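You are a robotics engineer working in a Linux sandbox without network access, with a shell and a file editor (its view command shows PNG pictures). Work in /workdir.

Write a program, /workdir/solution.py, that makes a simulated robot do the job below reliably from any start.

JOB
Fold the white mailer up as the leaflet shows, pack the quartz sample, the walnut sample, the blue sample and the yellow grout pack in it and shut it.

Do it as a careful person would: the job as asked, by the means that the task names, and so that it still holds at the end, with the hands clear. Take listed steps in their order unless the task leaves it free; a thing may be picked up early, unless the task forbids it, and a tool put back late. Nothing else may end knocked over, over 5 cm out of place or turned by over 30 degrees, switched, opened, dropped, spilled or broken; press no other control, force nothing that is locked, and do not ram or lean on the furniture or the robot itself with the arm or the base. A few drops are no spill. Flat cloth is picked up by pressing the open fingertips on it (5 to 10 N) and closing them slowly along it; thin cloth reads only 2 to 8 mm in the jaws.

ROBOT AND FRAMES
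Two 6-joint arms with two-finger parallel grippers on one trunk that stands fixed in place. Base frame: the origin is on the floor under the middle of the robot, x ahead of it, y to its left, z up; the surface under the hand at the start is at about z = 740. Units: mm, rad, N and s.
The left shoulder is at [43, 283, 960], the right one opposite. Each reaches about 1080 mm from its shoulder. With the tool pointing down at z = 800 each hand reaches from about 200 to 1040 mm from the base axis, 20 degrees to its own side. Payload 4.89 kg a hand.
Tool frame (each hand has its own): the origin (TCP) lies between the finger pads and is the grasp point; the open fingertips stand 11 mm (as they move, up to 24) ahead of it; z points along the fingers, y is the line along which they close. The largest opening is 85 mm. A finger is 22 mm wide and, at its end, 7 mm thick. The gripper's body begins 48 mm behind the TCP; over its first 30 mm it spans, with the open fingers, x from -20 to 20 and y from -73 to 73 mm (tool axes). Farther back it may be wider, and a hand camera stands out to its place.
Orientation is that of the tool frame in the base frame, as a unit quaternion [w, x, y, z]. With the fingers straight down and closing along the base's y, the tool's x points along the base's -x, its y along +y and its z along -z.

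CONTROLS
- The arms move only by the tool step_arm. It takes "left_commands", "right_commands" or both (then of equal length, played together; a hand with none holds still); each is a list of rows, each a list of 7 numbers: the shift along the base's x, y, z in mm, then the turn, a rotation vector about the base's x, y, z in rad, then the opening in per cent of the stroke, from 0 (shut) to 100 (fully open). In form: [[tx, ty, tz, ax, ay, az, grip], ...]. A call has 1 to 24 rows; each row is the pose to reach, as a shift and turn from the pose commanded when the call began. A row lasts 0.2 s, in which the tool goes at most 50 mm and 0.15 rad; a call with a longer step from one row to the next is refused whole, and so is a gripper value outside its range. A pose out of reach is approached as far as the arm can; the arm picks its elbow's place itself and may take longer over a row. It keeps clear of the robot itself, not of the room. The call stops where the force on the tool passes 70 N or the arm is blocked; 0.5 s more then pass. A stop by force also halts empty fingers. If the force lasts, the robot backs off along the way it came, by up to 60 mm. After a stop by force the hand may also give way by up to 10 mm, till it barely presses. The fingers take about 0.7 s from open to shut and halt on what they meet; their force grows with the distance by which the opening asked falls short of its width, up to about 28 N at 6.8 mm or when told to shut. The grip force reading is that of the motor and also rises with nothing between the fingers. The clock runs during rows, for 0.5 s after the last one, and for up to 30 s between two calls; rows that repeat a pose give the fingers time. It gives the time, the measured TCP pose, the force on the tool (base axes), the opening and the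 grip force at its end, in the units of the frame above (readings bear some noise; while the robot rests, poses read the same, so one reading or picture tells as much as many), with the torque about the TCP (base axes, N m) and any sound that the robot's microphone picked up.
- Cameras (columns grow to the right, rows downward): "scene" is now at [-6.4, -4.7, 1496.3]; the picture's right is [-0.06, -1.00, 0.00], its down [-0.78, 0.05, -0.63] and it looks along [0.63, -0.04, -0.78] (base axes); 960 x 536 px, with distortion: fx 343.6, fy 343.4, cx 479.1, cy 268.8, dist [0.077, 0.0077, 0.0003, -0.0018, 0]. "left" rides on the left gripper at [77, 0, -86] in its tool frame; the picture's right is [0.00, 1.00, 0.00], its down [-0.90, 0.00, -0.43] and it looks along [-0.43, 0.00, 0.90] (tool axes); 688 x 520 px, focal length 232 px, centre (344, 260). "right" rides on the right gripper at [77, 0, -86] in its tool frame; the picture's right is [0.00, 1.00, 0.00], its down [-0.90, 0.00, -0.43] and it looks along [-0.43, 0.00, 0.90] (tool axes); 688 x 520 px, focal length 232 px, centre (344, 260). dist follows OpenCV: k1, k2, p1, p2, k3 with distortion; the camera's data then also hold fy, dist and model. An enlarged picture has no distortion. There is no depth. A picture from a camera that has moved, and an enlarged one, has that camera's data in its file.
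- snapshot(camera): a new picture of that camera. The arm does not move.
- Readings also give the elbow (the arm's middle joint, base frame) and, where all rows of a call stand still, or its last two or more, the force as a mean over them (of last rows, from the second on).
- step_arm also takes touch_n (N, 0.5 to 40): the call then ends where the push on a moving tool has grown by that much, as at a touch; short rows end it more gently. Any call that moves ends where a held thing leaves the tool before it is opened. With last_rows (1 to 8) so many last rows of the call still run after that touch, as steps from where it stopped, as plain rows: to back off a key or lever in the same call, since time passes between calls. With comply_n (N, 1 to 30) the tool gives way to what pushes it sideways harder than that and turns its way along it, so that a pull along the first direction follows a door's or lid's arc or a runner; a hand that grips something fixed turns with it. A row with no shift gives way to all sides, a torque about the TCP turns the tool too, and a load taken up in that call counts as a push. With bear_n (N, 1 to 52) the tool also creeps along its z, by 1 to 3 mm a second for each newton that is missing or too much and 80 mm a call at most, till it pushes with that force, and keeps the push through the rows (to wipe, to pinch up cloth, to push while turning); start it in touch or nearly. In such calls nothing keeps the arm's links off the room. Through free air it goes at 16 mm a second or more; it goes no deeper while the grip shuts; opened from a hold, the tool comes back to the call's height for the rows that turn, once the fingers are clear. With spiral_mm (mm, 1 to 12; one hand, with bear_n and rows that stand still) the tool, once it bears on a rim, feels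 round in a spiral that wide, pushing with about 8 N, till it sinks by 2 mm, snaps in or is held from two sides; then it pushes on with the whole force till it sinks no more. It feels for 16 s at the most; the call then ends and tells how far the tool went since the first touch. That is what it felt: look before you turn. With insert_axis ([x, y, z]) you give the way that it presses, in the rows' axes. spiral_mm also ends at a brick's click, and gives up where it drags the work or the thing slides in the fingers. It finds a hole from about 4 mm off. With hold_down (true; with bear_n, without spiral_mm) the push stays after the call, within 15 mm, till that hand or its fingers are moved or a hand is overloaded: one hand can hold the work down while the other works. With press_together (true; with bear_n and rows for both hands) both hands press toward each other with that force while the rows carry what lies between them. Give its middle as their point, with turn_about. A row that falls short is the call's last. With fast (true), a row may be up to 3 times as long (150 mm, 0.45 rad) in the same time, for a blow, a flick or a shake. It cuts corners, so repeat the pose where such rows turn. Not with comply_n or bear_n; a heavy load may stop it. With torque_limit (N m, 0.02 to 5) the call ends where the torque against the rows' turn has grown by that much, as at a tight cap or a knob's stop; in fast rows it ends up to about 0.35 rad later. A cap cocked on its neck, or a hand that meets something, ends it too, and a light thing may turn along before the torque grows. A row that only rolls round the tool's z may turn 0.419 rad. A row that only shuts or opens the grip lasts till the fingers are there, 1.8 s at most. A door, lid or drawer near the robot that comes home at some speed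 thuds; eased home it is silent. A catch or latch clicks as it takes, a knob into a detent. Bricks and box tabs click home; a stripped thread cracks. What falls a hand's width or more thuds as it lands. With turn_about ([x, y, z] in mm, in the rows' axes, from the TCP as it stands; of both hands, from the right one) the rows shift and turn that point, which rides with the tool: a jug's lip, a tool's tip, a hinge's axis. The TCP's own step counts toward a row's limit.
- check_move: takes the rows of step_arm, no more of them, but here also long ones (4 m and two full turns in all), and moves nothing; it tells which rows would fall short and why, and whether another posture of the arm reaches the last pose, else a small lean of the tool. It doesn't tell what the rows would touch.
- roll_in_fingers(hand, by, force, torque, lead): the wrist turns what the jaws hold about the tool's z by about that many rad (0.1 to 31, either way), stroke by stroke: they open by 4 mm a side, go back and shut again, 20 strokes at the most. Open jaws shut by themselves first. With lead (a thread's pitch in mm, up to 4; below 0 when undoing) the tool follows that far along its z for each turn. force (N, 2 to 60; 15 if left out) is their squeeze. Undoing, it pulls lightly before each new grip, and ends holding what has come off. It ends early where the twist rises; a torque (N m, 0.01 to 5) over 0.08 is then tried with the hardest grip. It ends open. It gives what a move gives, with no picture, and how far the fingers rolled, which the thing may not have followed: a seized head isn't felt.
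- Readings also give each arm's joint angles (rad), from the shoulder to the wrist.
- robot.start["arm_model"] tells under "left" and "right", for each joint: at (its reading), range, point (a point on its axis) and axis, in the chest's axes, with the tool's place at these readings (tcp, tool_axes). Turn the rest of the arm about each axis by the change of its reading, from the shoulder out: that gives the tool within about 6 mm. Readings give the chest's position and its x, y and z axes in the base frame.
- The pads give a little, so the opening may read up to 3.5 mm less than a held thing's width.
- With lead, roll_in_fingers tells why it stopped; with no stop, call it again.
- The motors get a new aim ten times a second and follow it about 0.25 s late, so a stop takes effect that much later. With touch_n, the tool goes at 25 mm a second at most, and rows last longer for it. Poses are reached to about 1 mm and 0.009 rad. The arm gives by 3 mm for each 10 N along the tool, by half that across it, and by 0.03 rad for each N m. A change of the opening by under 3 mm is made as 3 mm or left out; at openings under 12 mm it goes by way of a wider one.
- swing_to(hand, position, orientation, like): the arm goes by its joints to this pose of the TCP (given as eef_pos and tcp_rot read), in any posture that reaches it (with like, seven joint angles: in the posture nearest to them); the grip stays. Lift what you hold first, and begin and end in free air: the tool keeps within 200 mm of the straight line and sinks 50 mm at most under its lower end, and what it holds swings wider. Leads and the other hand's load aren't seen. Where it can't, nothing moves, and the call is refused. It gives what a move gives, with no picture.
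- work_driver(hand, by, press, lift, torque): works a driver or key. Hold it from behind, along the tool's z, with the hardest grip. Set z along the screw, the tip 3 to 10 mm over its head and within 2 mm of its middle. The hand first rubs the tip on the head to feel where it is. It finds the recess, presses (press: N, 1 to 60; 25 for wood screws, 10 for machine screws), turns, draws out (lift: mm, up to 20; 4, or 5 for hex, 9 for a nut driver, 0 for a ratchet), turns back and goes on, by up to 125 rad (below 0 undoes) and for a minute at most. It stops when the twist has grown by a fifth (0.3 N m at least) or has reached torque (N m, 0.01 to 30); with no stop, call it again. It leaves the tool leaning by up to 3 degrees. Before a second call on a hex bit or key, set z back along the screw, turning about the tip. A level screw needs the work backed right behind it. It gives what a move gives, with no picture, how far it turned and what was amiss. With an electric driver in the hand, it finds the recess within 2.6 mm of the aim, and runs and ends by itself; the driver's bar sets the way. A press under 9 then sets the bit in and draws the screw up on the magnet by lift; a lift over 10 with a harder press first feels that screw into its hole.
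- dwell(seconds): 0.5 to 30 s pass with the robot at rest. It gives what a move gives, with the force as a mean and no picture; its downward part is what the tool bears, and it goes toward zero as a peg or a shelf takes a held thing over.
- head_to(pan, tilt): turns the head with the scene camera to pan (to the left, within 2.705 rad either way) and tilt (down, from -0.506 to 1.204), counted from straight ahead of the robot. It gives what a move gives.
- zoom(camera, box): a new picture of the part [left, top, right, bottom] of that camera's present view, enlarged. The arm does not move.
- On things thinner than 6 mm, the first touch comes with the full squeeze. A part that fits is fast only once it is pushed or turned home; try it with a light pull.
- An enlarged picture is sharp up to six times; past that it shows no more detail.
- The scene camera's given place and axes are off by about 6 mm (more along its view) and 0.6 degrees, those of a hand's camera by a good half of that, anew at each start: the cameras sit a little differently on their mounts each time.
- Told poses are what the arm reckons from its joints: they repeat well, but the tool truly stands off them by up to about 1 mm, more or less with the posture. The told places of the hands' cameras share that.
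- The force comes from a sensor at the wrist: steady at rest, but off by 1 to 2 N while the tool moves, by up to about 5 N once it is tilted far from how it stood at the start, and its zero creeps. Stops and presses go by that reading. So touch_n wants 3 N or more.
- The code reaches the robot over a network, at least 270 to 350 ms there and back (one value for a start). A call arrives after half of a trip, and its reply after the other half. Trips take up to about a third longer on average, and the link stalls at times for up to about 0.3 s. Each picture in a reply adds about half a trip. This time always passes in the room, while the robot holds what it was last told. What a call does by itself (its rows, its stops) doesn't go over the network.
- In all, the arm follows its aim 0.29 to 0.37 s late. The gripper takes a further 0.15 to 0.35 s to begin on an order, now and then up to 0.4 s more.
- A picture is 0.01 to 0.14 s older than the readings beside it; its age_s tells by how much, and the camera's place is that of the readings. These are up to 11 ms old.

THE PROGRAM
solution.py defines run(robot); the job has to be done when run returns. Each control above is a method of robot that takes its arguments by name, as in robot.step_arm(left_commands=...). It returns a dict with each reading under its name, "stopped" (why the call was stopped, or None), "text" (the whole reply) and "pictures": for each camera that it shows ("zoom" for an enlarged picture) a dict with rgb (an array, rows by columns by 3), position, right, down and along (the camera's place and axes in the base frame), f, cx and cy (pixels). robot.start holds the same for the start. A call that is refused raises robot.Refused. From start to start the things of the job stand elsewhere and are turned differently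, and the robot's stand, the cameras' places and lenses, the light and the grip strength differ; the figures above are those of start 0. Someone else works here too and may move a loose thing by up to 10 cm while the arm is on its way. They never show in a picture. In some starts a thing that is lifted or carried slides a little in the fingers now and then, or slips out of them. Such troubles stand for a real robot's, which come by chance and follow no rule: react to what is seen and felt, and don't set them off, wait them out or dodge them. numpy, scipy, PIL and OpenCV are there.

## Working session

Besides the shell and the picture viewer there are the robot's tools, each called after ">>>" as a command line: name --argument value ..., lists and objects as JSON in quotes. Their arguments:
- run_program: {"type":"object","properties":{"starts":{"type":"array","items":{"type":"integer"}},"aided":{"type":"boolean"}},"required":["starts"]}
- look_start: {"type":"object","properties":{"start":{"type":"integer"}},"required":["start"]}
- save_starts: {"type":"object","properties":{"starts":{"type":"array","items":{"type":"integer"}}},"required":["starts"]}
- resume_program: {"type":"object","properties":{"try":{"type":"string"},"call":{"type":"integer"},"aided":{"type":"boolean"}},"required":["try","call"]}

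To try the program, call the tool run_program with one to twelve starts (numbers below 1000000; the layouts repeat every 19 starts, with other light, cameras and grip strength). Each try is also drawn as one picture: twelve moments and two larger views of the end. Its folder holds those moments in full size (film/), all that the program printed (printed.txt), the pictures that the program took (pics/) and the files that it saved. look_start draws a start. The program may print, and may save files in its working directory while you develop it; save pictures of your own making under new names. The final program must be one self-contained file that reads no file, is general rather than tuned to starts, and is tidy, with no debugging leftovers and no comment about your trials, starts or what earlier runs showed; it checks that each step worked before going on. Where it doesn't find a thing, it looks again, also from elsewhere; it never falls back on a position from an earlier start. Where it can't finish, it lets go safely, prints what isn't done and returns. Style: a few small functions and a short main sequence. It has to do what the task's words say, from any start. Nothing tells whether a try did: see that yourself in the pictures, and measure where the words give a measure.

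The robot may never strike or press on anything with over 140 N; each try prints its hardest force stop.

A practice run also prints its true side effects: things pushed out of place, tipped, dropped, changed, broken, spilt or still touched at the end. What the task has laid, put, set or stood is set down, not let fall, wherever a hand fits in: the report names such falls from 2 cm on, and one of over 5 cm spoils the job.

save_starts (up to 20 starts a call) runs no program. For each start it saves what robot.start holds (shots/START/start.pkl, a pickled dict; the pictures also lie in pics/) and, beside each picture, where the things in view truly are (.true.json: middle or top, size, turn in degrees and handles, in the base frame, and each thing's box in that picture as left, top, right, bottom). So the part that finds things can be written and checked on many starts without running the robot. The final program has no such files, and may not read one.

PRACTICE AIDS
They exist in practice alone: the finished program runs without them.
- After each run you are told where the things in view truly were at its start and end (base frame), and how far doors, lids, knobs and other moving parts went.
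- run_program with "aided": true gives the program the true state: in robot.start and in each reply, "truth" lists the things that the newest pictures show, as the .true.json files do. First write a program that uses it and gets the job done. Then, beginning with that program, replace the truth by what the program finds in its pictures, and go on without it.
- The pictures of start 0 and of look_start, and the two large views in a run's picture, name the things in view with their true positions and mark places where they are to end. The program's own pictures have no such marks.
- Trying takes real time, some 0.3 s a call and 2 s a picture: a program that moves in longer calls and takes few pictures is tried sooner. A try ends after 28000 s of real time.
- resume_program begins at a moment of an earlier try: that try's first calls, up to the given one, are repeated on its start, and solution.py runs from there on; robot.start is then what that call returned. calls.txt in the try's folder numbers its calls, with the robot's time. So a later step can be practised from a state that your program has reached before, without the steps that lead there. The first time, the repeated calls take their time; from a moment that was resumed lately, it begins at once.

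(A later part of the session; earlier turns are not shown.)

>>> run_program --starts '[36,34,19,24,27,29,30,31,33,55,53,39]' --aided true

```text
start 36: the program ran to its end; ended at 988 s after 348 calls; force stops 0; side effects: none; picture: runs/042_start36/film.png
truly, at the start (base frame, mm): white mailer middle [626.0, 18.0, 741.0], turned -83.0 degrees; quartz sample middle [599.0, 387.0, 750.0], turned -120.0 degrees; white mailer inside top [630.0, 19.0, 743.0], turned -83.0 degrees; walnut sample middle [695.0, 355.0, 749.0], turned -95.0 degrees; blue sample middle [540.0, -315.0, 749.0], turned -111.0 degrees; yellow grout pack middle [663.0, -333.0, 749.0], turned -136.0 degrees; white mailer right inner wall middle [652.0, -205.0, 741.0], turned to 0.0 degrees (shut 90.0, open 0.0); white mailer left inner wall middle [601.0, 241.0, 741.0], turned to 0.0 degrees (shut 90.0, open 0.0); white mailer right wall top middle [647.0, -166.0, 741.0], turned to 0.0 degrees (shut 90.0, open 0.0); white mailer left wall top middle [605.0, 202.0, 741.0], turned to 0.0 degrees (shut 90.0, open 0.0); white mailer left back ear middle [712.0, 164.0, 741.0], turned to 0.0 degrees (shut 90.0, open 0.0); white mailer left outer wall middle [610.0, 162.0, 741.0], turned to -0.0 degrees (shut 90.0, open 0.0); white mailer right outer wall middle [643.0, -126.0, 741.0], turned to -0.0 degrees (shut 90.0, open 0.0); white mailer left lid wing middle [816.0, 165.0, 741.0], turned to 0.0 degrees (shut 90.0, open 0.0); white mailer right back ear middle [742.0, -104.0, 741.0], turned to 0.0 degrees (shut 90.0, open 0.0); white mailer right front ear middle [540.0, -128.0, 741.0], turned to -0.0 degrees (shut 90.0, open 0.0)
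truly, at the end (base frame, mm): white mailer middle [580.0, 4.0, 741.0], turned -89.0 degrees; walnut sample middle [584.0, 40.0, 772.0], turned -179.0 degrees
truly, parts that move: white mailer right inner wall turns from 90 (shut) to 0 (open) degrees: 0 at the start, 0 to 108.5 on the way, 88.4 at the end; white mailer left inner wall turns from 90 (shut) to 0 (open) degrees: 0 at the start, 0 to 109.1 on the way, 89.5 at the end; white mailer right wall top turns from 90 (shut) to 0 (open) degrees: 0 at the start, -0.1 to 99.9 on the way, 91.1 at the end; white mailer left wall top turns from 90 (shut) to 0 (open) degrees: 0 at the start, -0.3 to 98.7 on the way, 89.9 at the end; white mailer left back ear turns from 90 (shut) to 0 (open) degrees: 0 at the start, -30.6 to 145.5 on the way, 89.6 at the end; white mailer left outer wall turns from 90 (shut) to 0 (open) degrees: -0 at the start, -0.2 to 90.4 on the way, 89.6 at the end; white mailer right outer wall turns from 90 (shut) to 0 (open) degrees: -0 at the start, -0 to 90.3 on the way, 89.6 at the end; white mailer left lid wing turns from 90 (shut) to 0 (open) degrees: 0 at the start, 0 to 158.6 on the way, 92.1 at the end
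  [23] blocked: q stopped in row 5 (left hand): the held thing  [-368.   12.   33.] 38.7 2.0
real 2579

start 34: the program ran to its end; ended at 951 s after 313 calls; force stops 0; side effects: none; picture: runs/042_start34/film.png
truly, at the start (base frame, mm): white mailer middle [720.0, 68.0, 741.0], turned -52.0 degrees; quartz sample middle [599.0, 407.0, 750.0], turned 34.0 degrees; white mailer inside top [723.0, 71.0, 743.0], turned -52.0 degrees; walnut sample middle [744.0, 410.0, 749.0], turned -112.0 degrees; blue sample middle [579.0, -279.0, 749.0], turned 155.0 degrees; yellow grout pack middle [729.0, -280.0, 749.0], turned -167.0 degrees; white mailer left back ear middle [717.0, 237.0, 741.0], turned to 0.0 degrees (shut 90.0, open 0.0); white mailer left inner wall middle [582.0, 245.0, 741.0], turned to 0.0 degrees (shut 90.0, open 0.0); white mailer left wall top middle [606.0, 214.0, 741.0], turned to 0.0 degrees (shut 90.0, open 0.0); white mailer left outer wall middle [630.0, 182.0, 741.0], turned to -0.0 degrees (shut 90.0, open 0.0); white mailer left lid wing middle [804.0, 293.0, 741.0], turned to 0.0 degrees (shut 90.0, open 0.0); white mailer right front ear middle [723.0, -101.0, 741.0], turned to -0.0 degrees (shut 90.0, open 0.0); white mailer back wall middle [801.0, 132.0, 741.0], turned to -0.0 degrees (shut 90.0, open 0.0); white mailer left front ear middle [556.0, 112.0, 741.0], turned to -0.0 degrees (shut 90.0, open 0.0); white mailer lid middle [881.0, 194.0, 741.0], turned to 0.0 degrees (shut 90.0, open 0.0); white mailer right inner wall middle [858.0, -108.0, 741.0], turned to 0.0 degrees (shut 90.0, open 0.0)
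truly, at the end (base frame, mm): white mailer middle [580.0, 0.0, 741.0], turned -88.0 degrees; walnut sample middle [586.0, 37.0, 772.0], turned -178.0 degrees
truly, parts that move: white mailer left back ear turns from 90 (shut) to 0 (open) degrees: 0 at the start, -28.7 to 144.9 on the way, 89.6 at the end; white mailer left inner wall turns from 90 (shut) to 0 (open) degrees: 0 at the start, 0 to 108.9 on the way, 93.2 at the end; white mailer left wall top turns from 90 (shut) to 0 (open) degrees: 0 at the start, -0.3 to 96.5 on the way, 86.2 at the end; white mailer left outer wall turns from 90 (shut) to 0 (open) degrees: -0 at the start, -0 to 90.3 on the way, 89.6 at the end; white mailer left lid wing turns from 90 (shut) to 0 (open) degrees: 0 at the start, 0 to 159.3 on the way, 93 at the end; white mailer right front ear turns from 90 (shut) to 0 (open) degrees: -0 at the start, -37.2 to 150.6 on the way, 89.6 at the end; white mailer back wall turns from 90 (shut) to 0 (open) degrees: -0 at the start, -1.1 to 148.5 on the way, 91 at the end; white mailer left front ear turns from 90 (shut) to 0 (open) degrees: -0 at the start, -37.2 to 144.8 on the way, 89.6 at the end
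  [5] SHORT right [-11.0, -14.0, 3.0] at [143.0, 73.0, 163.0]
  blocked: a finger met something
real 2417

start 19: the program ran to its end; ended at 905 s after 298 calls; force stops 0; side effects: none; picture: runs/042_start19/film.png
truly, at the start (base frame, mm): white mailer middle [652.0, -54.0, 741.0], turned -114.0 degrees; quartz sample middle [561.0, 282.0, 750.0], turned -27.0 degrees; white mailer inside top [656.0, -56.0, 743.0], turned -114.0 degrees; walnut sample middle [681.0, 273.0, 749.0], turned -111.0 degrees; blue sample middle [566.0, -518.0, 749.0], turned 132.0 degrees; yellow grout pack middle [683.0, -412.0, 749.0], turned 119.0 degrees; white mailer right inner wall middle [560.0, -259.0, 741.0], turned to 0.0 degrees (shut 90.0, open 0.0); white mailer right wall top middle [576.0, -223.0, 741.0], turned to 0.0 degrees (shut 90.0, open 0.0); white mailer left front ear middle [615.0, 111.0, 741.0], turned to -0.0 degrees (shut 90.0, open 0.0); white mailer right back ear middle [689.0, -219.0, 741.0], turned to 0.0 degrees (shut 90.0, open 0.0); white mailer right outer wall middle [592.0, -186.0, 741.0], turned to -0.0 degrees (shut 90.0, open 0.0); white mailer right lid wing middle [788.0, -252.0, 741.0], turned to 0.0 degrees (shut 90.0, open 0.0); white mailer left inner wall middle [744.0, 150.0, 741.0], turned to 0.0 degrees (shut 90.0, open 0.0); white mailer left wall top middle [728.0, 114.0, 741.0], turned to 0.0 degrees (shut 90.0, open 0.0); white mailer left outer wall middle [712.0, 78.0, 741.0], turned to -0.0 degrees (shut 90.0, open 0.0); white mailer right front ear middle [504.0, -136.0, 741.0], turned to -0.0 degrees (shut 90.0, open 0.0)
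truly, at the end (base frame, mm): white mailer middle [569.0, 3.0, 741.0], turned -88.0 degrees; walnut sample middle [570.0, 38.0, 772.0], turned -178.0 degrees
truly, parts that move: white mailer right inner wall turns from 90 (shut) to 0 (open) degrees: 0 at the start, 0 to 107.5 on the way, 86.8 at the end; white mailer right wall top turns from 90 (shut) to 0 (open) degrees: 0 at the start, -0.1 to 99.6 on the way, 92.6 at the end; white mailer left front ear turns from 90 (shut) to 0 (open) degrees: -0 at the start, -42.6 to 143.8 on the way, 89.6 at the end; white mailer right back ear turns from 90 (shut) to 0 (open) degrees: 0 at the start, -28.7 to 146.6 on the way, 89.6 at the end; white mailer right outer wall turns from 90 (shut) to 0 (open) degrees: -0 at the start, -0 to 90.3 on the way, 89.6 at the end; white mailer right lid wing turns from 90 (shut) to 0 (open) degrees: 0 at the start, 0 to 158.1 on the way, 92 at the end; white mailer left inner wall turns from 90 (shut) to 0 (open) degrees: 0 at the start, 0 to 108.7 on the way, 87 at the end; white mailer left wall top turns from 90 (shut) to 0 (open) degrees: 0 at the start, -0.3 to 99.3 on the way, 92.5 at the end
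real 2253

start 24: the program ran to its end; ended at 901 s after 286 calls; force stops 0; side effects: none; picture: runs/042_start24/film.png
truly, at the start (base frame, mm): white mailer middle [619.0, 35.0, 741.0], turned -84.0 degrees; quartz sample middle [554.0, 470.0, 750.0], turned 164.0 degrees; white mailer inside top [623.0, 36.0, 743.0], turned -84.0 degrees; walnut sample middle [667.0, 422.0, 749.0], turned -102.0 degrees; blue sample middle [557.0, -345.0, 749.0], turned 65.0 degrees; yellow grout pack middle [688.0, -289.0, 749.0], turned -49.0 degrees; white mailer right front ear middle [531.0, -109.0, 741.0], turned to -0.0 degrees (shut 90.0, open 0.0); white mailer left inner wall middle [595.0, 258.0, 741.0], turned to 0.0 degrees (shut 90.0, open 0.0); white mailer left wall top middle [599.0, 219.0, 741.0], turned to 0.0 degrees (shut 90.0, open 0.0); white mailer right outer wall middle [634.0, -109.0, 741.0], turned to -0.0 degrees (shut 90.0, open 0.0); white mailer right wall top middle [638.0, -148.0, 741.0], turned to 0.0 degrees (shut 90.0, open 0.0); white mailer right inner wall middle [642.0, -187.0, 741.0], turned to 0.0 degrees (shut 90.0, open 0.0); white mailer left outer wall middle [604.0, 180.0, 741.0], turned to -0.0 degrees (shut 90.0, open 0.0); white mailer left front ear middle [503.0, 159.0, 741.0], turned to -0.0 degrees (shut 90.0, open 0.0); white mailer front wall middle [516.0, 25.0, 741.0], turned to 0.0 degrees (shut 90.0, open 0.0); white mailer left back ear middle [706.0, 180.0, 741.0], turned to 0.0 degrees (shut 90.0, open 0.0)
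truly, at the end (base frame, mm): white mailer middle [573.0, 1.0, 741.0], turned -87.0 degrees; walnut sample middle [576.0, 36.0, 772.0], turned -176.0 degrees
truly, parts that move: white mailer right front ear turns from 90 (shut) to 0 (open) degrees: -0 at the start, -39.6 to 146.3 on the way, 89.6 at the end; white mailer left inner wall turns from 90 (shut) to 0 (open) degrees: 0 at the start, 0 to 109.5 on the way, 85.6 at the end; white mailer left wall top turns from 90 (shut) to 0 (open) degrees: 0 at the start, -0.3 to 99.2 on the way, 93.8 at the end; white mailer right outer wall turns from 90 (shut) to 0 (open) degrees: -0 at the start, -0 to 90.3 on the way, 89.6 at the end; white mailer right wall top turns from 90 (shut) to 0 (open) degrees: 0 at the start, 0 to 99.7 on the way, 89.6 at the end; white mailer right inner wall turns from 90 (shut) to 0 (open) degrees: 0 at the start, 0 to 107.9 on the way, 89.8 at the end; white mailer left outer wall turns from 90 (shut) to 0 (open) degrees: -0 at the start, -0 to 90.3 on the way, 89.6 at the end; white mailer left front ear turns from 90 (shut) to 0 (open) degrees: -0 at the start, -39.6 to 144.9 on the way, 89.6 at the end
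real 2358

start 27: the program ran to its end; ended at 1021 s after 351 calls; force stops 2, the hardest at 99 N; side effects: none; picture: runs/042_start27/film.png
truly, at the start (base frame, mm): white mailer middle [574.0, -14.0, 741.0], turned -56.0 degrees; quartz sample middle [535.0, 418.0, 750.0], turned -125.0 degrees; white mailer inside top [578.0, -12.0, 743.0], turned -56.0 degrees; walnut sample middle [608.0, 314.0, 749.0], turned -172.0 degrees; blue sample middle [465.0, -325.0, 749.0], turned 75.0 degrees; yellow grout pack middle [610.0, -323.0, 749.0], turned -178.0 degrees; white mailer left back ear middle [582.0, 155.0, 741.0], turned to 0.0 degrees (shut 90.0, open 0.0); white mailer right inner wall middle [701.0, -199.0, 741.0], turned to 0.0 degrees (shut 90.0, open 0.0); white mailer left wall top middle [470.0, 138.0, 741.0], turned to 0.0 degrees (shut 90.0, open 0.0); white mailer left inner wall middle [448.0, 171.0, 741.0], turned to 0.0 degrees (shut 90.0, open 0.0); white mailer left outer wall middle [492.0, 106.0, 741.0], turned to -0.0 degrees (shut 90.0, open 0.0); white mailer right wall top middle [679.0, -167.0, 741.0], turned to 0.0 degrees (shut 90.0, open 0.0); white mailer right front ear middle [567.0, -183.0, 741.0], turned to -0.0 degrees (shut 90.0, open 0.0); white mailer right outer wall middle [656.0, -134.0, 741.0], turned to -0.0 degrees (shut 90.0, open 0.0); white mailer left lid wing middle [673.0, 205.0, 741.0], turned to 0.0 degrees (shut 90.0, open 0.0); white mailer left front ear middle [414.0, 40.0, 741.0], turned to -0.0 degrees (shut 90.0, open 0.0)
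truly, at the end (base frame, mm): white mailer middle [554.0, 44.0, 741.0], turned -93.0 degrees; walnut sample middle [554.0, 50.0, 772.0], turned 176.0 degrees; white mailer left wall top middle [559.0, 149.0, 815.0], turned to 88.9 degrees (shut 90.0, open 0.0); white mailer left outer wall middle [559.0, 153.0, 778.0], turned to 89.6 degrees (shut 90.0, open 0.0); white mailer left front ear middle [522.0, 151.0, 777.0], turned to 89.6 degrees (shut 90.0, open 0.0); white mailer left inner wall middle [559.0, 146.0, 779.0], turned to 90.5 degrees (shut 90.0, open 0.0); white mailer left lid wing middle [559.0, 140.0, 785.0], turned to 92.9 degrees (shut 90.0, open 0.0)
truly, parts that move: white mailer left back ear turns from 90 (shut) to 0 (open) degrees: 0 at the start, -28.9 to 147.9 on the way, 89.6 at the end; white mailer right inner wall turns from 90 (shut) to 0 (open) degrees: 0 at the start, 0 to 107.9 on the way, 85.7 at the end; white mailer left wall top turns from 90 (shut) to 0 (open) degrees: 0 at the start, -0.3 to 99 on the way, 88.9 at the end; white mailer left inner wall turns from 90 (shut) to 0 (open) degrees: 0 at the start, 0 to 108.2 on the way, 90.5 at the end; white mailer left outer wall turns from 90 (shut) to 0 (open) degrees: -0 at the start, -0.1 to 90.4 on the way, 89.6 at the end; white mailer right wall top turns from 90 (shut) to 0 (open) degrees: 0 at the start, -0.1 to 99.6 on the way, 93.7 at the end; white mailer right front ear turns from 90 (shut) to 0 (open) degrees: -0 at the start, -43.8 to 152.9 on the way, 89.6 at the end; white mailer right outer wall turns from 90 (shut) to 0 (open) degrees: -0 at the start, -0 to 90.3 on the way, 89.6 at the end
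  blocked: it is no longer there
  [272] blocked: y stopped in row 16 (right hand): the held thin [ 95.  -2. 101.] 42.0 4.1
  blocked: a finger met something
  blocked: stopped in row 3 (right hand): the force on the tool passed 
  blocked: stopped in row 13 (right hand): the force on the tool passed
real 2659

start 29: the program ran to its end; ended at 925 s after 305 calls; force stops 0; side effects: none; picture: runs/042_start29/film.png
truly, at the start (base frame, mm): white mailer middle [675.0, -125.0, 741.0], turned -112.0 degrees; quartz sample middle [571.0, 233.0, 750.0], turned -47.0 degrees; white mailer inside top [679.0, -127.0, 743.0], turned -112.0 degrees; walnut sample middle [704.0, 205.0, 749.0], turned -120.0 degrees; blue sample middle [637.0, -506.0, 749.0], turned -31.0 degrees; yellow grout pack middle [747.0, -471.0, 749.0], turned -92.0 degrees; white mailer left front ear middle [631.0, 38.0, 741.0], turned to -0.0 degrees (shut 90.0, open 0.0); white mailer left wall top middle [744.0, 46.0, 741.0], turned to 0.0 degrees (shut 90.0, open 0.0); white mailer left outer wall middle [729.0, 9.0, 741.0], turned to -0.0 degrees (shut 90.0, open 0.0); white mailer left inner wall middle [759.0, 83.0, 741.0], turned to 0.0 degrees (shut 90.0, open 0.0); white mailer front wall middle [580.0, -87.0, 741.0], turned to 0.0 degrees (shut 90.0, open 0.0); white mailer right inner wall middle [591.0, -333.0, 741.0], turned to 0.0 degrees (shut 90.0, open 0.0); white mailer left back ear middle [820.0, -38.0, 741.0], turned to 0.0 degrees (shut 90.0, open 0.0); white mailer right back ear middle [719.0, -289.0, 741.0], turned to 0.0 degrees (shut 90.0, open 0.0); white mailer right wall top middle [606.0, -297.0, 741.0], turned to 0.0 degrees (shut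 90.0, open 0.0); white mailer right outer wall middle [621.0, -260.0, 741.0], turned to -0.0 degrees (shut 90.0, open 0.0)
truly, at the end (base frame, mm): white mailer middle [579.0, 2.0, 741.0], turned -90.0 degrees; walnut sample middle [585.0, 37.0, 772.0], turned 179.0 degrees
truly, parts that move: white mailer left front ear turns from 90 (shut) to 0 (open) degrees: -0 at the start, -38.7 to 144 on the way, 89.6 at the end; white mailer left wall top turns from 90 (shut) to 0 (open) degrees: 0 at the start, -0.2 to 98.6 on the way, 86.4 at the end; white mailer left outer wall turns from 90 (shut) to 0 (open) degrees: -0 at the start, -0 to 90.4 on the way, 89.6 at the end; white mailer left inner wall turns from 90 (shut) to 0 (open) degrees: 0 at the start, 0 to 108.8 on the way, 93 at the end; white mailer front wall turns from 90 (shut) to 0 (open) degrees: 0 at the start, 0 to 149.8 on the way, 89.3 at the end; white mailer right inner wall turns from 90 (shut) to 0 (open) degrees: 0 at the start, 0 to 108.8 on the way, 88.9 at the end; white mailer left back ear turns from 90 (shut) to 0 (open) degrees: 0 at the start, -28.6 to 146.3 on the way, 89.6 at the end; white mailer right back ear turns from 90 (shut) to 0 (open) degrees: 0 at the start, -28.6 to 146.2 on the way, 89.6 at the end
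real 2439

start 30: the program ran to its end; ended at 928 s after 300 calls; force stops 0; side effects: none; picture: runs/042_start30/film.png
truly, at the start (base frame, mm): white mailer middle [588.0, -12.0, 741.0], turned -74.0 degrees; quartz sample middle [517.0, 412.0, 750.0], turned 94.0 degrees; white mailer inside top [592.0, -11.0, 743.0], turned -74.0 degrees; walnut sample middle [652.0, 298.0, 749.0], turned 8.0 degrees; blue sample middle [620.0, -416.0, 749.0], turned -23.0 degrees; yellow grout pack middle [665.0, -315.0, 749.0], turned -26.0 degrees; white mailer right front ear middle [528.0, -170.0, 741.0], turned to -0.0 degrees (shut 90.0, open 0.0); white mailer right outer wall middle [628.0, -151.0, 741.0], turned to -0.0 degrees (shut 90.0, open 0.0); white mailer right wall top middle [640.0, -189.0, 741.0], turned to 0.0 degrees (shut 90.0, open 0.0); white mailer right inner wall middle [650.0, -227.0, 741.0], turned to 0.0 degrees (shut 90.0, open 0.0); white mailer front wall middle [489.0, -41.0, 741.0], turned to 0.0 degrees (shut 90.0, open 0.0); white mailer left lid wing middle [750.0, 165.0, 741.0], turned to 0.0 degrees (shut 90.0, open 0.0); white mailer left back ear middle [648.0, 146.0, 741.0], turned to 0.0 degrees (shut 90.0, open 0.0); white mailer right back ear middle [723.0, -113.0, 741.0], turned to 0.0 degrees (shut 90.0, open 0.0); white mailer left inner wall middle [525.0, 203.0, 741.0], turned to 0.0 degrees (shut 90.0, open 0.0); white mailer left wall top middle [536.0, 166.0, 741.0], turned to 0.0 degrees (shut 90.0, open 0.0)
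truly, at the end (base frame, mm): white mailer middle [575.0, 2.0, 741.0], turned -90.0 degrees; walnut sample middle [582.0, 38.0, 772.0], turned 0.0 degrees
truly, parts that move: white mailer right front ear turns from 90 (shut) to 0 (open) degrees: -0 at the start, -40.7 to 149.9 on the way, 89.6 at the end; white mailer right outer wall turns from 90 (shut) to 0 (open) degrees: -0 at the start, -0 to 90.3 on the way, 89.6 at the end; white mailer right wall top turns from 90 (shut) to 0 (open) degrees: 0 at the start, -0.1 to 99.8 on the way, 91.5 at the end; white mailer right inner wall turns from 90 (shut) to 0 (open) degrees: 0 at the start, 0 to 108.6 on the way, 88 at the end; white mailer front wall turns from 90 (shut) to 0 (open) degrees: 0 at the start, 0 to 150.3 on the way, 89.3 at the end; white mailer left lid wing turns from 90 (shut) to 0 (open) degrees: 0 at the start, 0 to 158.1 on the way, 92.3 at the end; white mailer left back ear turns from 90 (shut) to 0 (open) degrees: 0 at the start, -28.4 to 146 on the way, 89.6 at the end; white mailer right back ear turns from 90 (shut) to 0 (open) degrees: 0 at the start, -28.4 to 148 on the way, 89.6 at the end
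real 2377

start 31: the program ran to its end; ended at 945 s after 300 calls; force stops 0; side effects: none; picture: runs/042_start31/film.png
truly, at the start (base frame, mm): white mailer middle [689.0, 62.0, 741.0], turned -70.0 degrees; quartz sample middle [616.0, 412.0, 750.0], turned -137.0 degrees; white mailer inside top [693.0, 64.0, 743.0], turned -70.0 degrees; walnut sample middle [721.0, 419.0, 749.0], turned -98.0 degrees; blue sample middle [597.0, -299.0, 749.0], turned 153.0 degrees; yellow grout pack middle [726.0, -287.0, 749.0], turned 112.0 degrees; white mailer left inner wall middle [611.0, 272.0, 741.0], turned to 0.0 degrees (shut 90.0, open 0.0); white mailer left wall top middle [625.0, 236.0, 741.0], turned to 0.0 degrees (shut 90.0, open 0.0); white mailer left outer wall middle [639.0, 198.0, 741.0], turned to -0.0 degrees (shut 90.0, open 0.0); white mailer left back ear middle [738.0, 224.0, 741.0], turned to 0.0 degrees (shut 90.0, open 0.0); white mailer left front ear middle [547.0, 154.0, 741.0], turned to -0.0 degrees (shut 90.0, open 0.0); white mailer left lid wing middle [838.0, 250.0, 741.0], turned to 0.0 degrees (shut 90.0, open 0.0); white mailer right front ear middle [641.0, -100.0, 741.0], turned to -0.0 degrees (shut 90.0, open 0.0); white mailer front wall middle [593.0, 27.0, 741.0], turned to 0.0 degrees (shut 90.0, open 0.0); white mailer back wall middle [786.0, 98.0, 741.0], turned to -0.0 degrees (shut 90.0, open 0.0); white mailer right outer wall middle [740.0, -74.0, 741.0], turned to -0.0 degrees (shut 90.0, open 0.0)
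truly, at the end (base frame, mm): white mailer middle [579.0, 3.0, 741.0], turned -89.0 degrees; walnut sample middle [583.0, 36.0, 772.0], turned -179.0 degrees
truly, parts that move: white mailer left inner wall turns from 90 (shut) to 0 (open) degrees: 0 at the start, 0 to 108.4 on the way, 88.6 at the end; white mailer left wall top turns from 90 (shut) to 0 (open) degrees: 0 at the start, -0.3 to 98.6 on the way, 90.8 at the end; white mailer left outer wall turns from 90 (shut) to 0 (open) degrees: -0 at the start, -0.1 to 90.4 on the way, 89.6 at the end; white mailer left back ear turns from 90 (shut) to 0 (open) degrees: 0 at the start, -28.4 to 146.5 on the way, 89.6 at the end; white mailer left front ear turns from 90 (shut) to 0 (open) degrees: -0 at the start, -39.1 to 144.4 on the way, 89.6 at the end; white mailer left lid wing turns from 90 (shut) to 0 (open) degrees: 0 at the start, 0 to 159.1 on the way, 92.8 at the end; white mailer right front ear turns from 90 (shut) to 0 (open) degrees: -0 at the start, -39.1 to 154.3 on the way, 89.6 at the end; white mailer front wall turns from 90 (shut) to 0 (open) degrees: 0 at the start, 0 to 149.9 on the way, 89.3 at the end
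real 2395

start 33: the program ran to its end; ended at 936 s after 303 calls; force stops 0; side effects: none; picture: runs/042_start33/film.png
truly, at the start (base frame, mm): white mailer middle [703.0, 12.0, 741.0], turned -103.0 degrees; quartz sample middle [618.0, 391.0, 750.0], turned 19.0 degrees; white mailer inside top [707.0, 11.0, 743.0], turned -103.0 degrees; walnut sample middle [780.0, 336.0, 749.0], turned 36.0 degrees; blue sample middle [620.0, -335.0, 749.0], turned -5.0 degrees; yellow grout pack middle [756.0, -356.0, 749.0], turned -53.0 degrees; white mailer right front ear middle [574.0, -97.0, 741.0], turned to -0.0 degrees (shut 90.0, open 0.0); white mailer right inner wall middle [653.0, -207.0, 741.0], turned to 0.0 degrees (shut 90.0, open 0.0); white mailer right wall top middle [662.0, -169.0, 741.0], turned to 0.0 degrees (shut 90.0, open 0.0); white mailer right outer wall middle [671.0, -130.0, 741.0], turned to -0.0 degrees (shut 90.0, open 0.0); white mailer left front ear middle [634.0, 166.0, 741.0], turned to -0.0 degrees (shut 90.0, open 0.0); white mailer front wall middle [603.0, 34.0, 741.0], turned to 0.0 degrees (shut 90.0, open 0.0); white mailer right back ear middle [772.0, -143.0, 741.0], turned to 0.0 degrees (shut 90.0, open 0.0); white mailer left wall top middle [744.0, 192.0, 741.0], turned to 0.0 degrees (shut 90.0, open 0.0); white mailer left outer wall middle [735.0, 153.0, 741.0], turned to -0.0 degrees (shut 90.0, open 0.0); white mailer left inner wall middle [753.0, 230.0, 741.0], turned to 0.0 degrees (shut 90.0, open 0.0)
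truly, at the end (base frame, mm): white mailer middle [630.0, 2.0, 741.0], turned -89.0 degrees; walnut sample middle [636.0, 36.0, 772.0], turned 1.0 degrees
truly, parts that move: white mailer right front ear turns from 90 (shut) to 0 (open) degrees: -0 at the start, -35.5 to 148.3 on the way, 89.6 at the end; white mailer right inner wall turns from 90 (shut) to 0 (open) degrees: 0 at the start, 0 to 108.8 on the way, 87.7 at the end; white mailer right wall top turns from 90 (shut) to 0 (open) degrees: 0 at the start, -0.1 to 99.7 on the way, 91.8 at the end; white mailer right outer wall turns from 90 (shut) to 0 (open) degrees: -0 at the start, -0 to 90.3 on the way, 89.6 at the end; white mailer left front ear turns from 90 (shut) to 0 (open) degrees: -0 at the start, -35.5 to 144.8 on the way, 89.6 at the end; white mailer front wall turns from 90 (shut) to 0 (open) degrees: 0 at the start, 0 to 149 on the way, 89.3 at the end; white mailer right back ear turns from 90 (shut) to 0 (open) degrees: 0 at the start, -29.8 to 145.3 on the way, 89.6 at the end; white mailer left wall top turns from 90 (shut) to 0 (open) degrees: 0 at the start, -0.3 to 99.3 on the way, 87.1 at the end
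real 2539

start 55: the program ran to its end; ended at 925 s after 318 calls; force stops 0; side effects: none; picture: runs/042_start55/film.png
truly, at the start (base frame, mm): white mailer middle [626.0, 18.0, 741.0], turned -83.0 degrees; quartz sample middle [599.0, 387.0, 750.0], turned -120.0 degrees; white mailer inside top [630.0, 19.0, 743.0], turned -83.0 degrees; walnut sample middle [695.0, 355.0, 749.0], turned -95.0 degrees; blue sample middle [540.0, -315.0, 749.0], turned -111.0 degrees; yellow grout pack middle [663.0, -333.0, 749.0], turned -136.0 degrees; white mailer left inner wall middle [601.0, 241.0, 741.0], turned to 0.0 degrees (shut 90.0, open 0.0); white mailer right front ear middle [540.0, -128.0, 741.0], turned to -0.0 degrees (shut 90.0, open 0.0); white mailer left wall top middle [605.0, 202.0, 741.0], turned to 0.0 degrees (shut 90.0, open 0.0); white mailer right wall top middle [647.0, -166.0, 741.0], turned to 0.0 degrees (shut 90.0, open 0.0); white mailer right outer wall middle [643.0, -126.0, 741.0], turned to -0.0 degrees (shut 90.0, open 0.0); white mailer left outer wall middle [610.0, 162.0, 741.0], turned to -0.0 degrees (shut 90.0, open 0.0); white mailer right inner wall middle [652.0, -205.0, 741.0], turned to 0.0 degrees (shut 90.0, open 0.0); white mailer left front ear middle [510.0, 141.0, 741.0], turned to -0.0 degrees (shut 90.0, open 0.0); white mailer front wall middle [524.0, 6.0, 741.0], turned to 0.0 degrees (shut 90.0, open 0.0); white mailer left back ear middle [712.0, 164.0, 741.0], turned to 0.0 degrees (shut 90.0, open 0.0)
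truly, at the end (base frame, mm): white mailer middle [572.0, 3.0, 741.0], turned -90.0 degrees; walnut sample middle [576.0, 39.0, 772.0], turned 179.0 degrees
truly, parts that move: white mailer left inner wall turns from 90 (shut) to 0 (open) degrees: 0 at the start, 0 to 108.4 on the way, 87.3 at the end; white mailer right front ear turns from 90 (shut) to 0 (open) degrees: -0 at the start, -38.6 to 148.1 on the way, 89.6 at the end; white mailer left wall top turns from 90 (shut) to 0 (open) degrees: 0 at the start, -0.3 to 99.1 on the way, 92.2 at the end; white mailer right wall top turns from 90 (shut) to 0 (open) degrees: 0 at the start, 0 to 99.6 on the way, 94.1 at the end; white mailer right outer wall turns from 90 (shut) to 0 (open) degrees: -0 at the start, -0 to 90.3 on the way, 89.7 at the end; white mailer left outer wall turns from 90 (shut) to 0 (open) degrees: -0 at the start, -0.2 to 90.3 on the way, 89.6 at the end; white mailer right inner wall turns from 90 (shut) to 0 (open) degrees: 0 at the start, 0 to 107.6 on the way, 85.3 at the end; white mailer left front ear turns from 90 (shut) to 0 (open) degrees: -0 at the start, -38.6 to 144.7 on the way, 89.6 at the end
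  blocked: stopped in row 3 (left hand): the held thing left the tool; 
real 2320

start 53: the program ran to its end; ended at 955 s after 312 calls; force stops 0; side effects: none; picture: runs/042_start53/film.png
truly, at the start (base frame, mm): white mailer middle [720.0, 68.0, 741.0], turned -52.0 degrees; quartz sample middle [599.0, 407.0, 750.0], turned 34.0 degrees; white mailer inside top [723.0, 71.0, 743.0], turned -52.0 degrees; walnut sample middle [744.0, 410.0, 749.0], turned -112.0 degrees; blue sample middle [579.0, -279.0, 749.0], turned 155.0 degrees; yellow grout pack middle [729.0, -280.0, 749.0], turned -167.0 degrees; white mailer right front ear middle [723.0, -101.0, 741.0], turned to -0.0 degrees (shut 90.0, open 0.0); white mailer front wall middle [639.0, 5.0, 741.0], turned to 0.0 degrees (shut 90.0, open 0.0); white mailer left inner wall middle [582.0, 245.0, 741.0], turned to 0.0 degrees (shut 90.0, open 0.0); white mailer left wall top middle [606.0, 214.0, 741.0], turned to 0.0 degrees (shut 90.0, open 0.0); white mailer left outer wall middle [630.0, 182.0, 741.0], turned to -0.0 degrees (shut 90.0, open 0.0); white mailer left front ear middle [556.0, 112.0, 741.0], turned to -0.0 degrees (shut 90.0, open 0.0); white mailer right outer wall middle [809.0, -46.0, 741.0], turned to -0.0 degrees (shut 90.0, open 0.0); white mailer left back ear middle [717.0, 237.0, 741.0], turned to 0.0 degrees (shut 90.0, open 0.0); white mailer right wall top middle [834.0, -77.0, 741.0], turned to 0.0 degrees (shut 90.0, open 0.0); white mailer right inner wall middle [858.0, -108.0, 741.0], turned to 0.0 degrees (shut 90.0, open 0.0)
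truly, at the end (base frame, mm): white mailer middle [579.0, 2.0, 741.0], turned -89.0 degrees; walnut sample middle [586.0, 36.0, 772.0], turned -179.0 degrees
truly, parts that move: white mailer right front ear turns from 90 (shut) to 0 (open) degrees: -0 at the start, -36.2 to 150.8 on the way, 89.6 at the end; white mailer front wall turns from 90 (shut) to 0 (open) degrees: 0 at the start, 0 to 149.2 on the way, 89.3 at the end; white mailer left inner wall turns from 90 (shut) to 0 (open) degrees: 0 at the start, 0 to 108.4 on the way, 88.1 at the end; white mailer left wall top turns from 90 (shut) to 0 (open) degrees: 0 at the start, -0.3 to 99.2 on the way, 91.3 at the end; white mailer left outer wall turns from 90 (shut) to 0 (open) degrees: -0 at the start, -0 to 90.3 on the way, 89.6 at the end; white mailer left front ear turns from 90 (shut) to 0 (open) degrees: -0 at the start, -36.2 to 144 on the way, 89.6 at the end; white mailer right outer wall turns from 90 (shut) to 0 (open) degrees: -0 at the start, -0 to 90.3 on the way, 89.6 at the end; white mailer left back ear turns from 90 (shut) to 0 (open) degrees: 0 at the start, -27.9 to 146.5 on the way, 89.6 at the end
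real 2353

start 39: the program ran to its end; ended at 980 s after 327 calls; force stops 0; side effects: none; picture: runs/042_start39/film.png
truly, at the start (base frame, mm): white mailer middle [585.0, 32.0, 741.0], turned -68.0 degrees; quartz sample middle [467.0, 381.0, 750.0], turned -56.0 degrees; white mailer inside top [588.0, 33.0, 743.0], turned -68.0 degrees; walnut sample middle [616.0, 349.0, 749.0], turned -70.0 degrees; blue sample middle [487.0, -373.0, 749.0], turned -132.0 degrees; yellow grout pack middle [639.0, -352.0, 749.0], turned -118.0 degrees; white mailer left lid wing middle [728.0, 224.0, 741.0], turned to 0.0 degrees (shut 90.0, open 0.0); white mailer left back ear middle [628.0, 195.0, 741.0], turned to 0.0 degrees (shut 90.0, open 0.0); white mailer right front ear middle [541.0, -131.0, 741.0], turned to -0.0 degrees (shut 90.0, open 0.0); white mailer left wall top middle [515.0, 203.0, 741.0], turned to 0.0 degrees (shut 90.0, open 0.0); white mailer left inner wall middle [501.0, 240.0, 741.0], turned to 0.0 degrees (shut 90.0, open 0.0); white mailer lid middle [774.0, 109.0, 741.0], turned to 0.0 degrees (shut 90.0, open 0.0); white mailer left outer wall middle [530.0, 166.0, 741.0], turned to -0.0 degrees (shut 90.0, open 0.0); white mailer back wall middle [680.0, 71.0, 741.0], turned to -0.0 degrees (shut 90.0, open 0.0); white mailer right inner wall middle [669.0, -176.0, 741.0], turned to 0.0 degrees (shut 90.0, open 0.0); white mailer right wall top middle [654.0, -139.0, 741.0], turned to 0.0 degrees (shut 90.0, open 0.0)
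truly, at the end (base frame, mm): white mailer middle [579.0, 5.0, 741.0], turned -92.0 degrees; walnut sample middle [584.0, 40.0, 772.0], turned -1.0 degrees
truly, parts that move: white mailer left lid wing turns from 90 (shut) to 0 (open) degrees: 0 at the start, 0 to 158.6 on the way, 92.7 at the end; white mailer left back ear turns from 90 (shut) to 0 (open) degrees: 0 at the start, -29.2 to 147 on the way, 89.6 at the end; white mailer right front ear turns from 90 (shut) to 0 (open) degrees: -0 at the start, -38.4 to 158.5 on the way, 89.6 at the end; white mailer left wall top turns from 90 (shut) to 0 (open) degrees: 0 at the start, -0.3 to 99.3 on the way, 88.8 at the end; white mailer left inner wall turns from 90 (shut) to 0 (open) degrees: 0 at the start, 0 to 108.6 on the way, 90.6 at the end; white mailer lid turns from 90 (shut) to 0 (open) degrees: 0 at the start, -1.5 to 91 on the way, 91 at the end; white mailer left outer wall turns from 90 (shut) to 0 (open) degrees: -0 at the start, -0.2 to 90.3 on the way, 89.6 at the end; white mailer back wall turns from 90 (shut) to 0 (open) degrees: -0 at the start, -2.2 to 148.7 on the way, 91 at the end
real 2654
```

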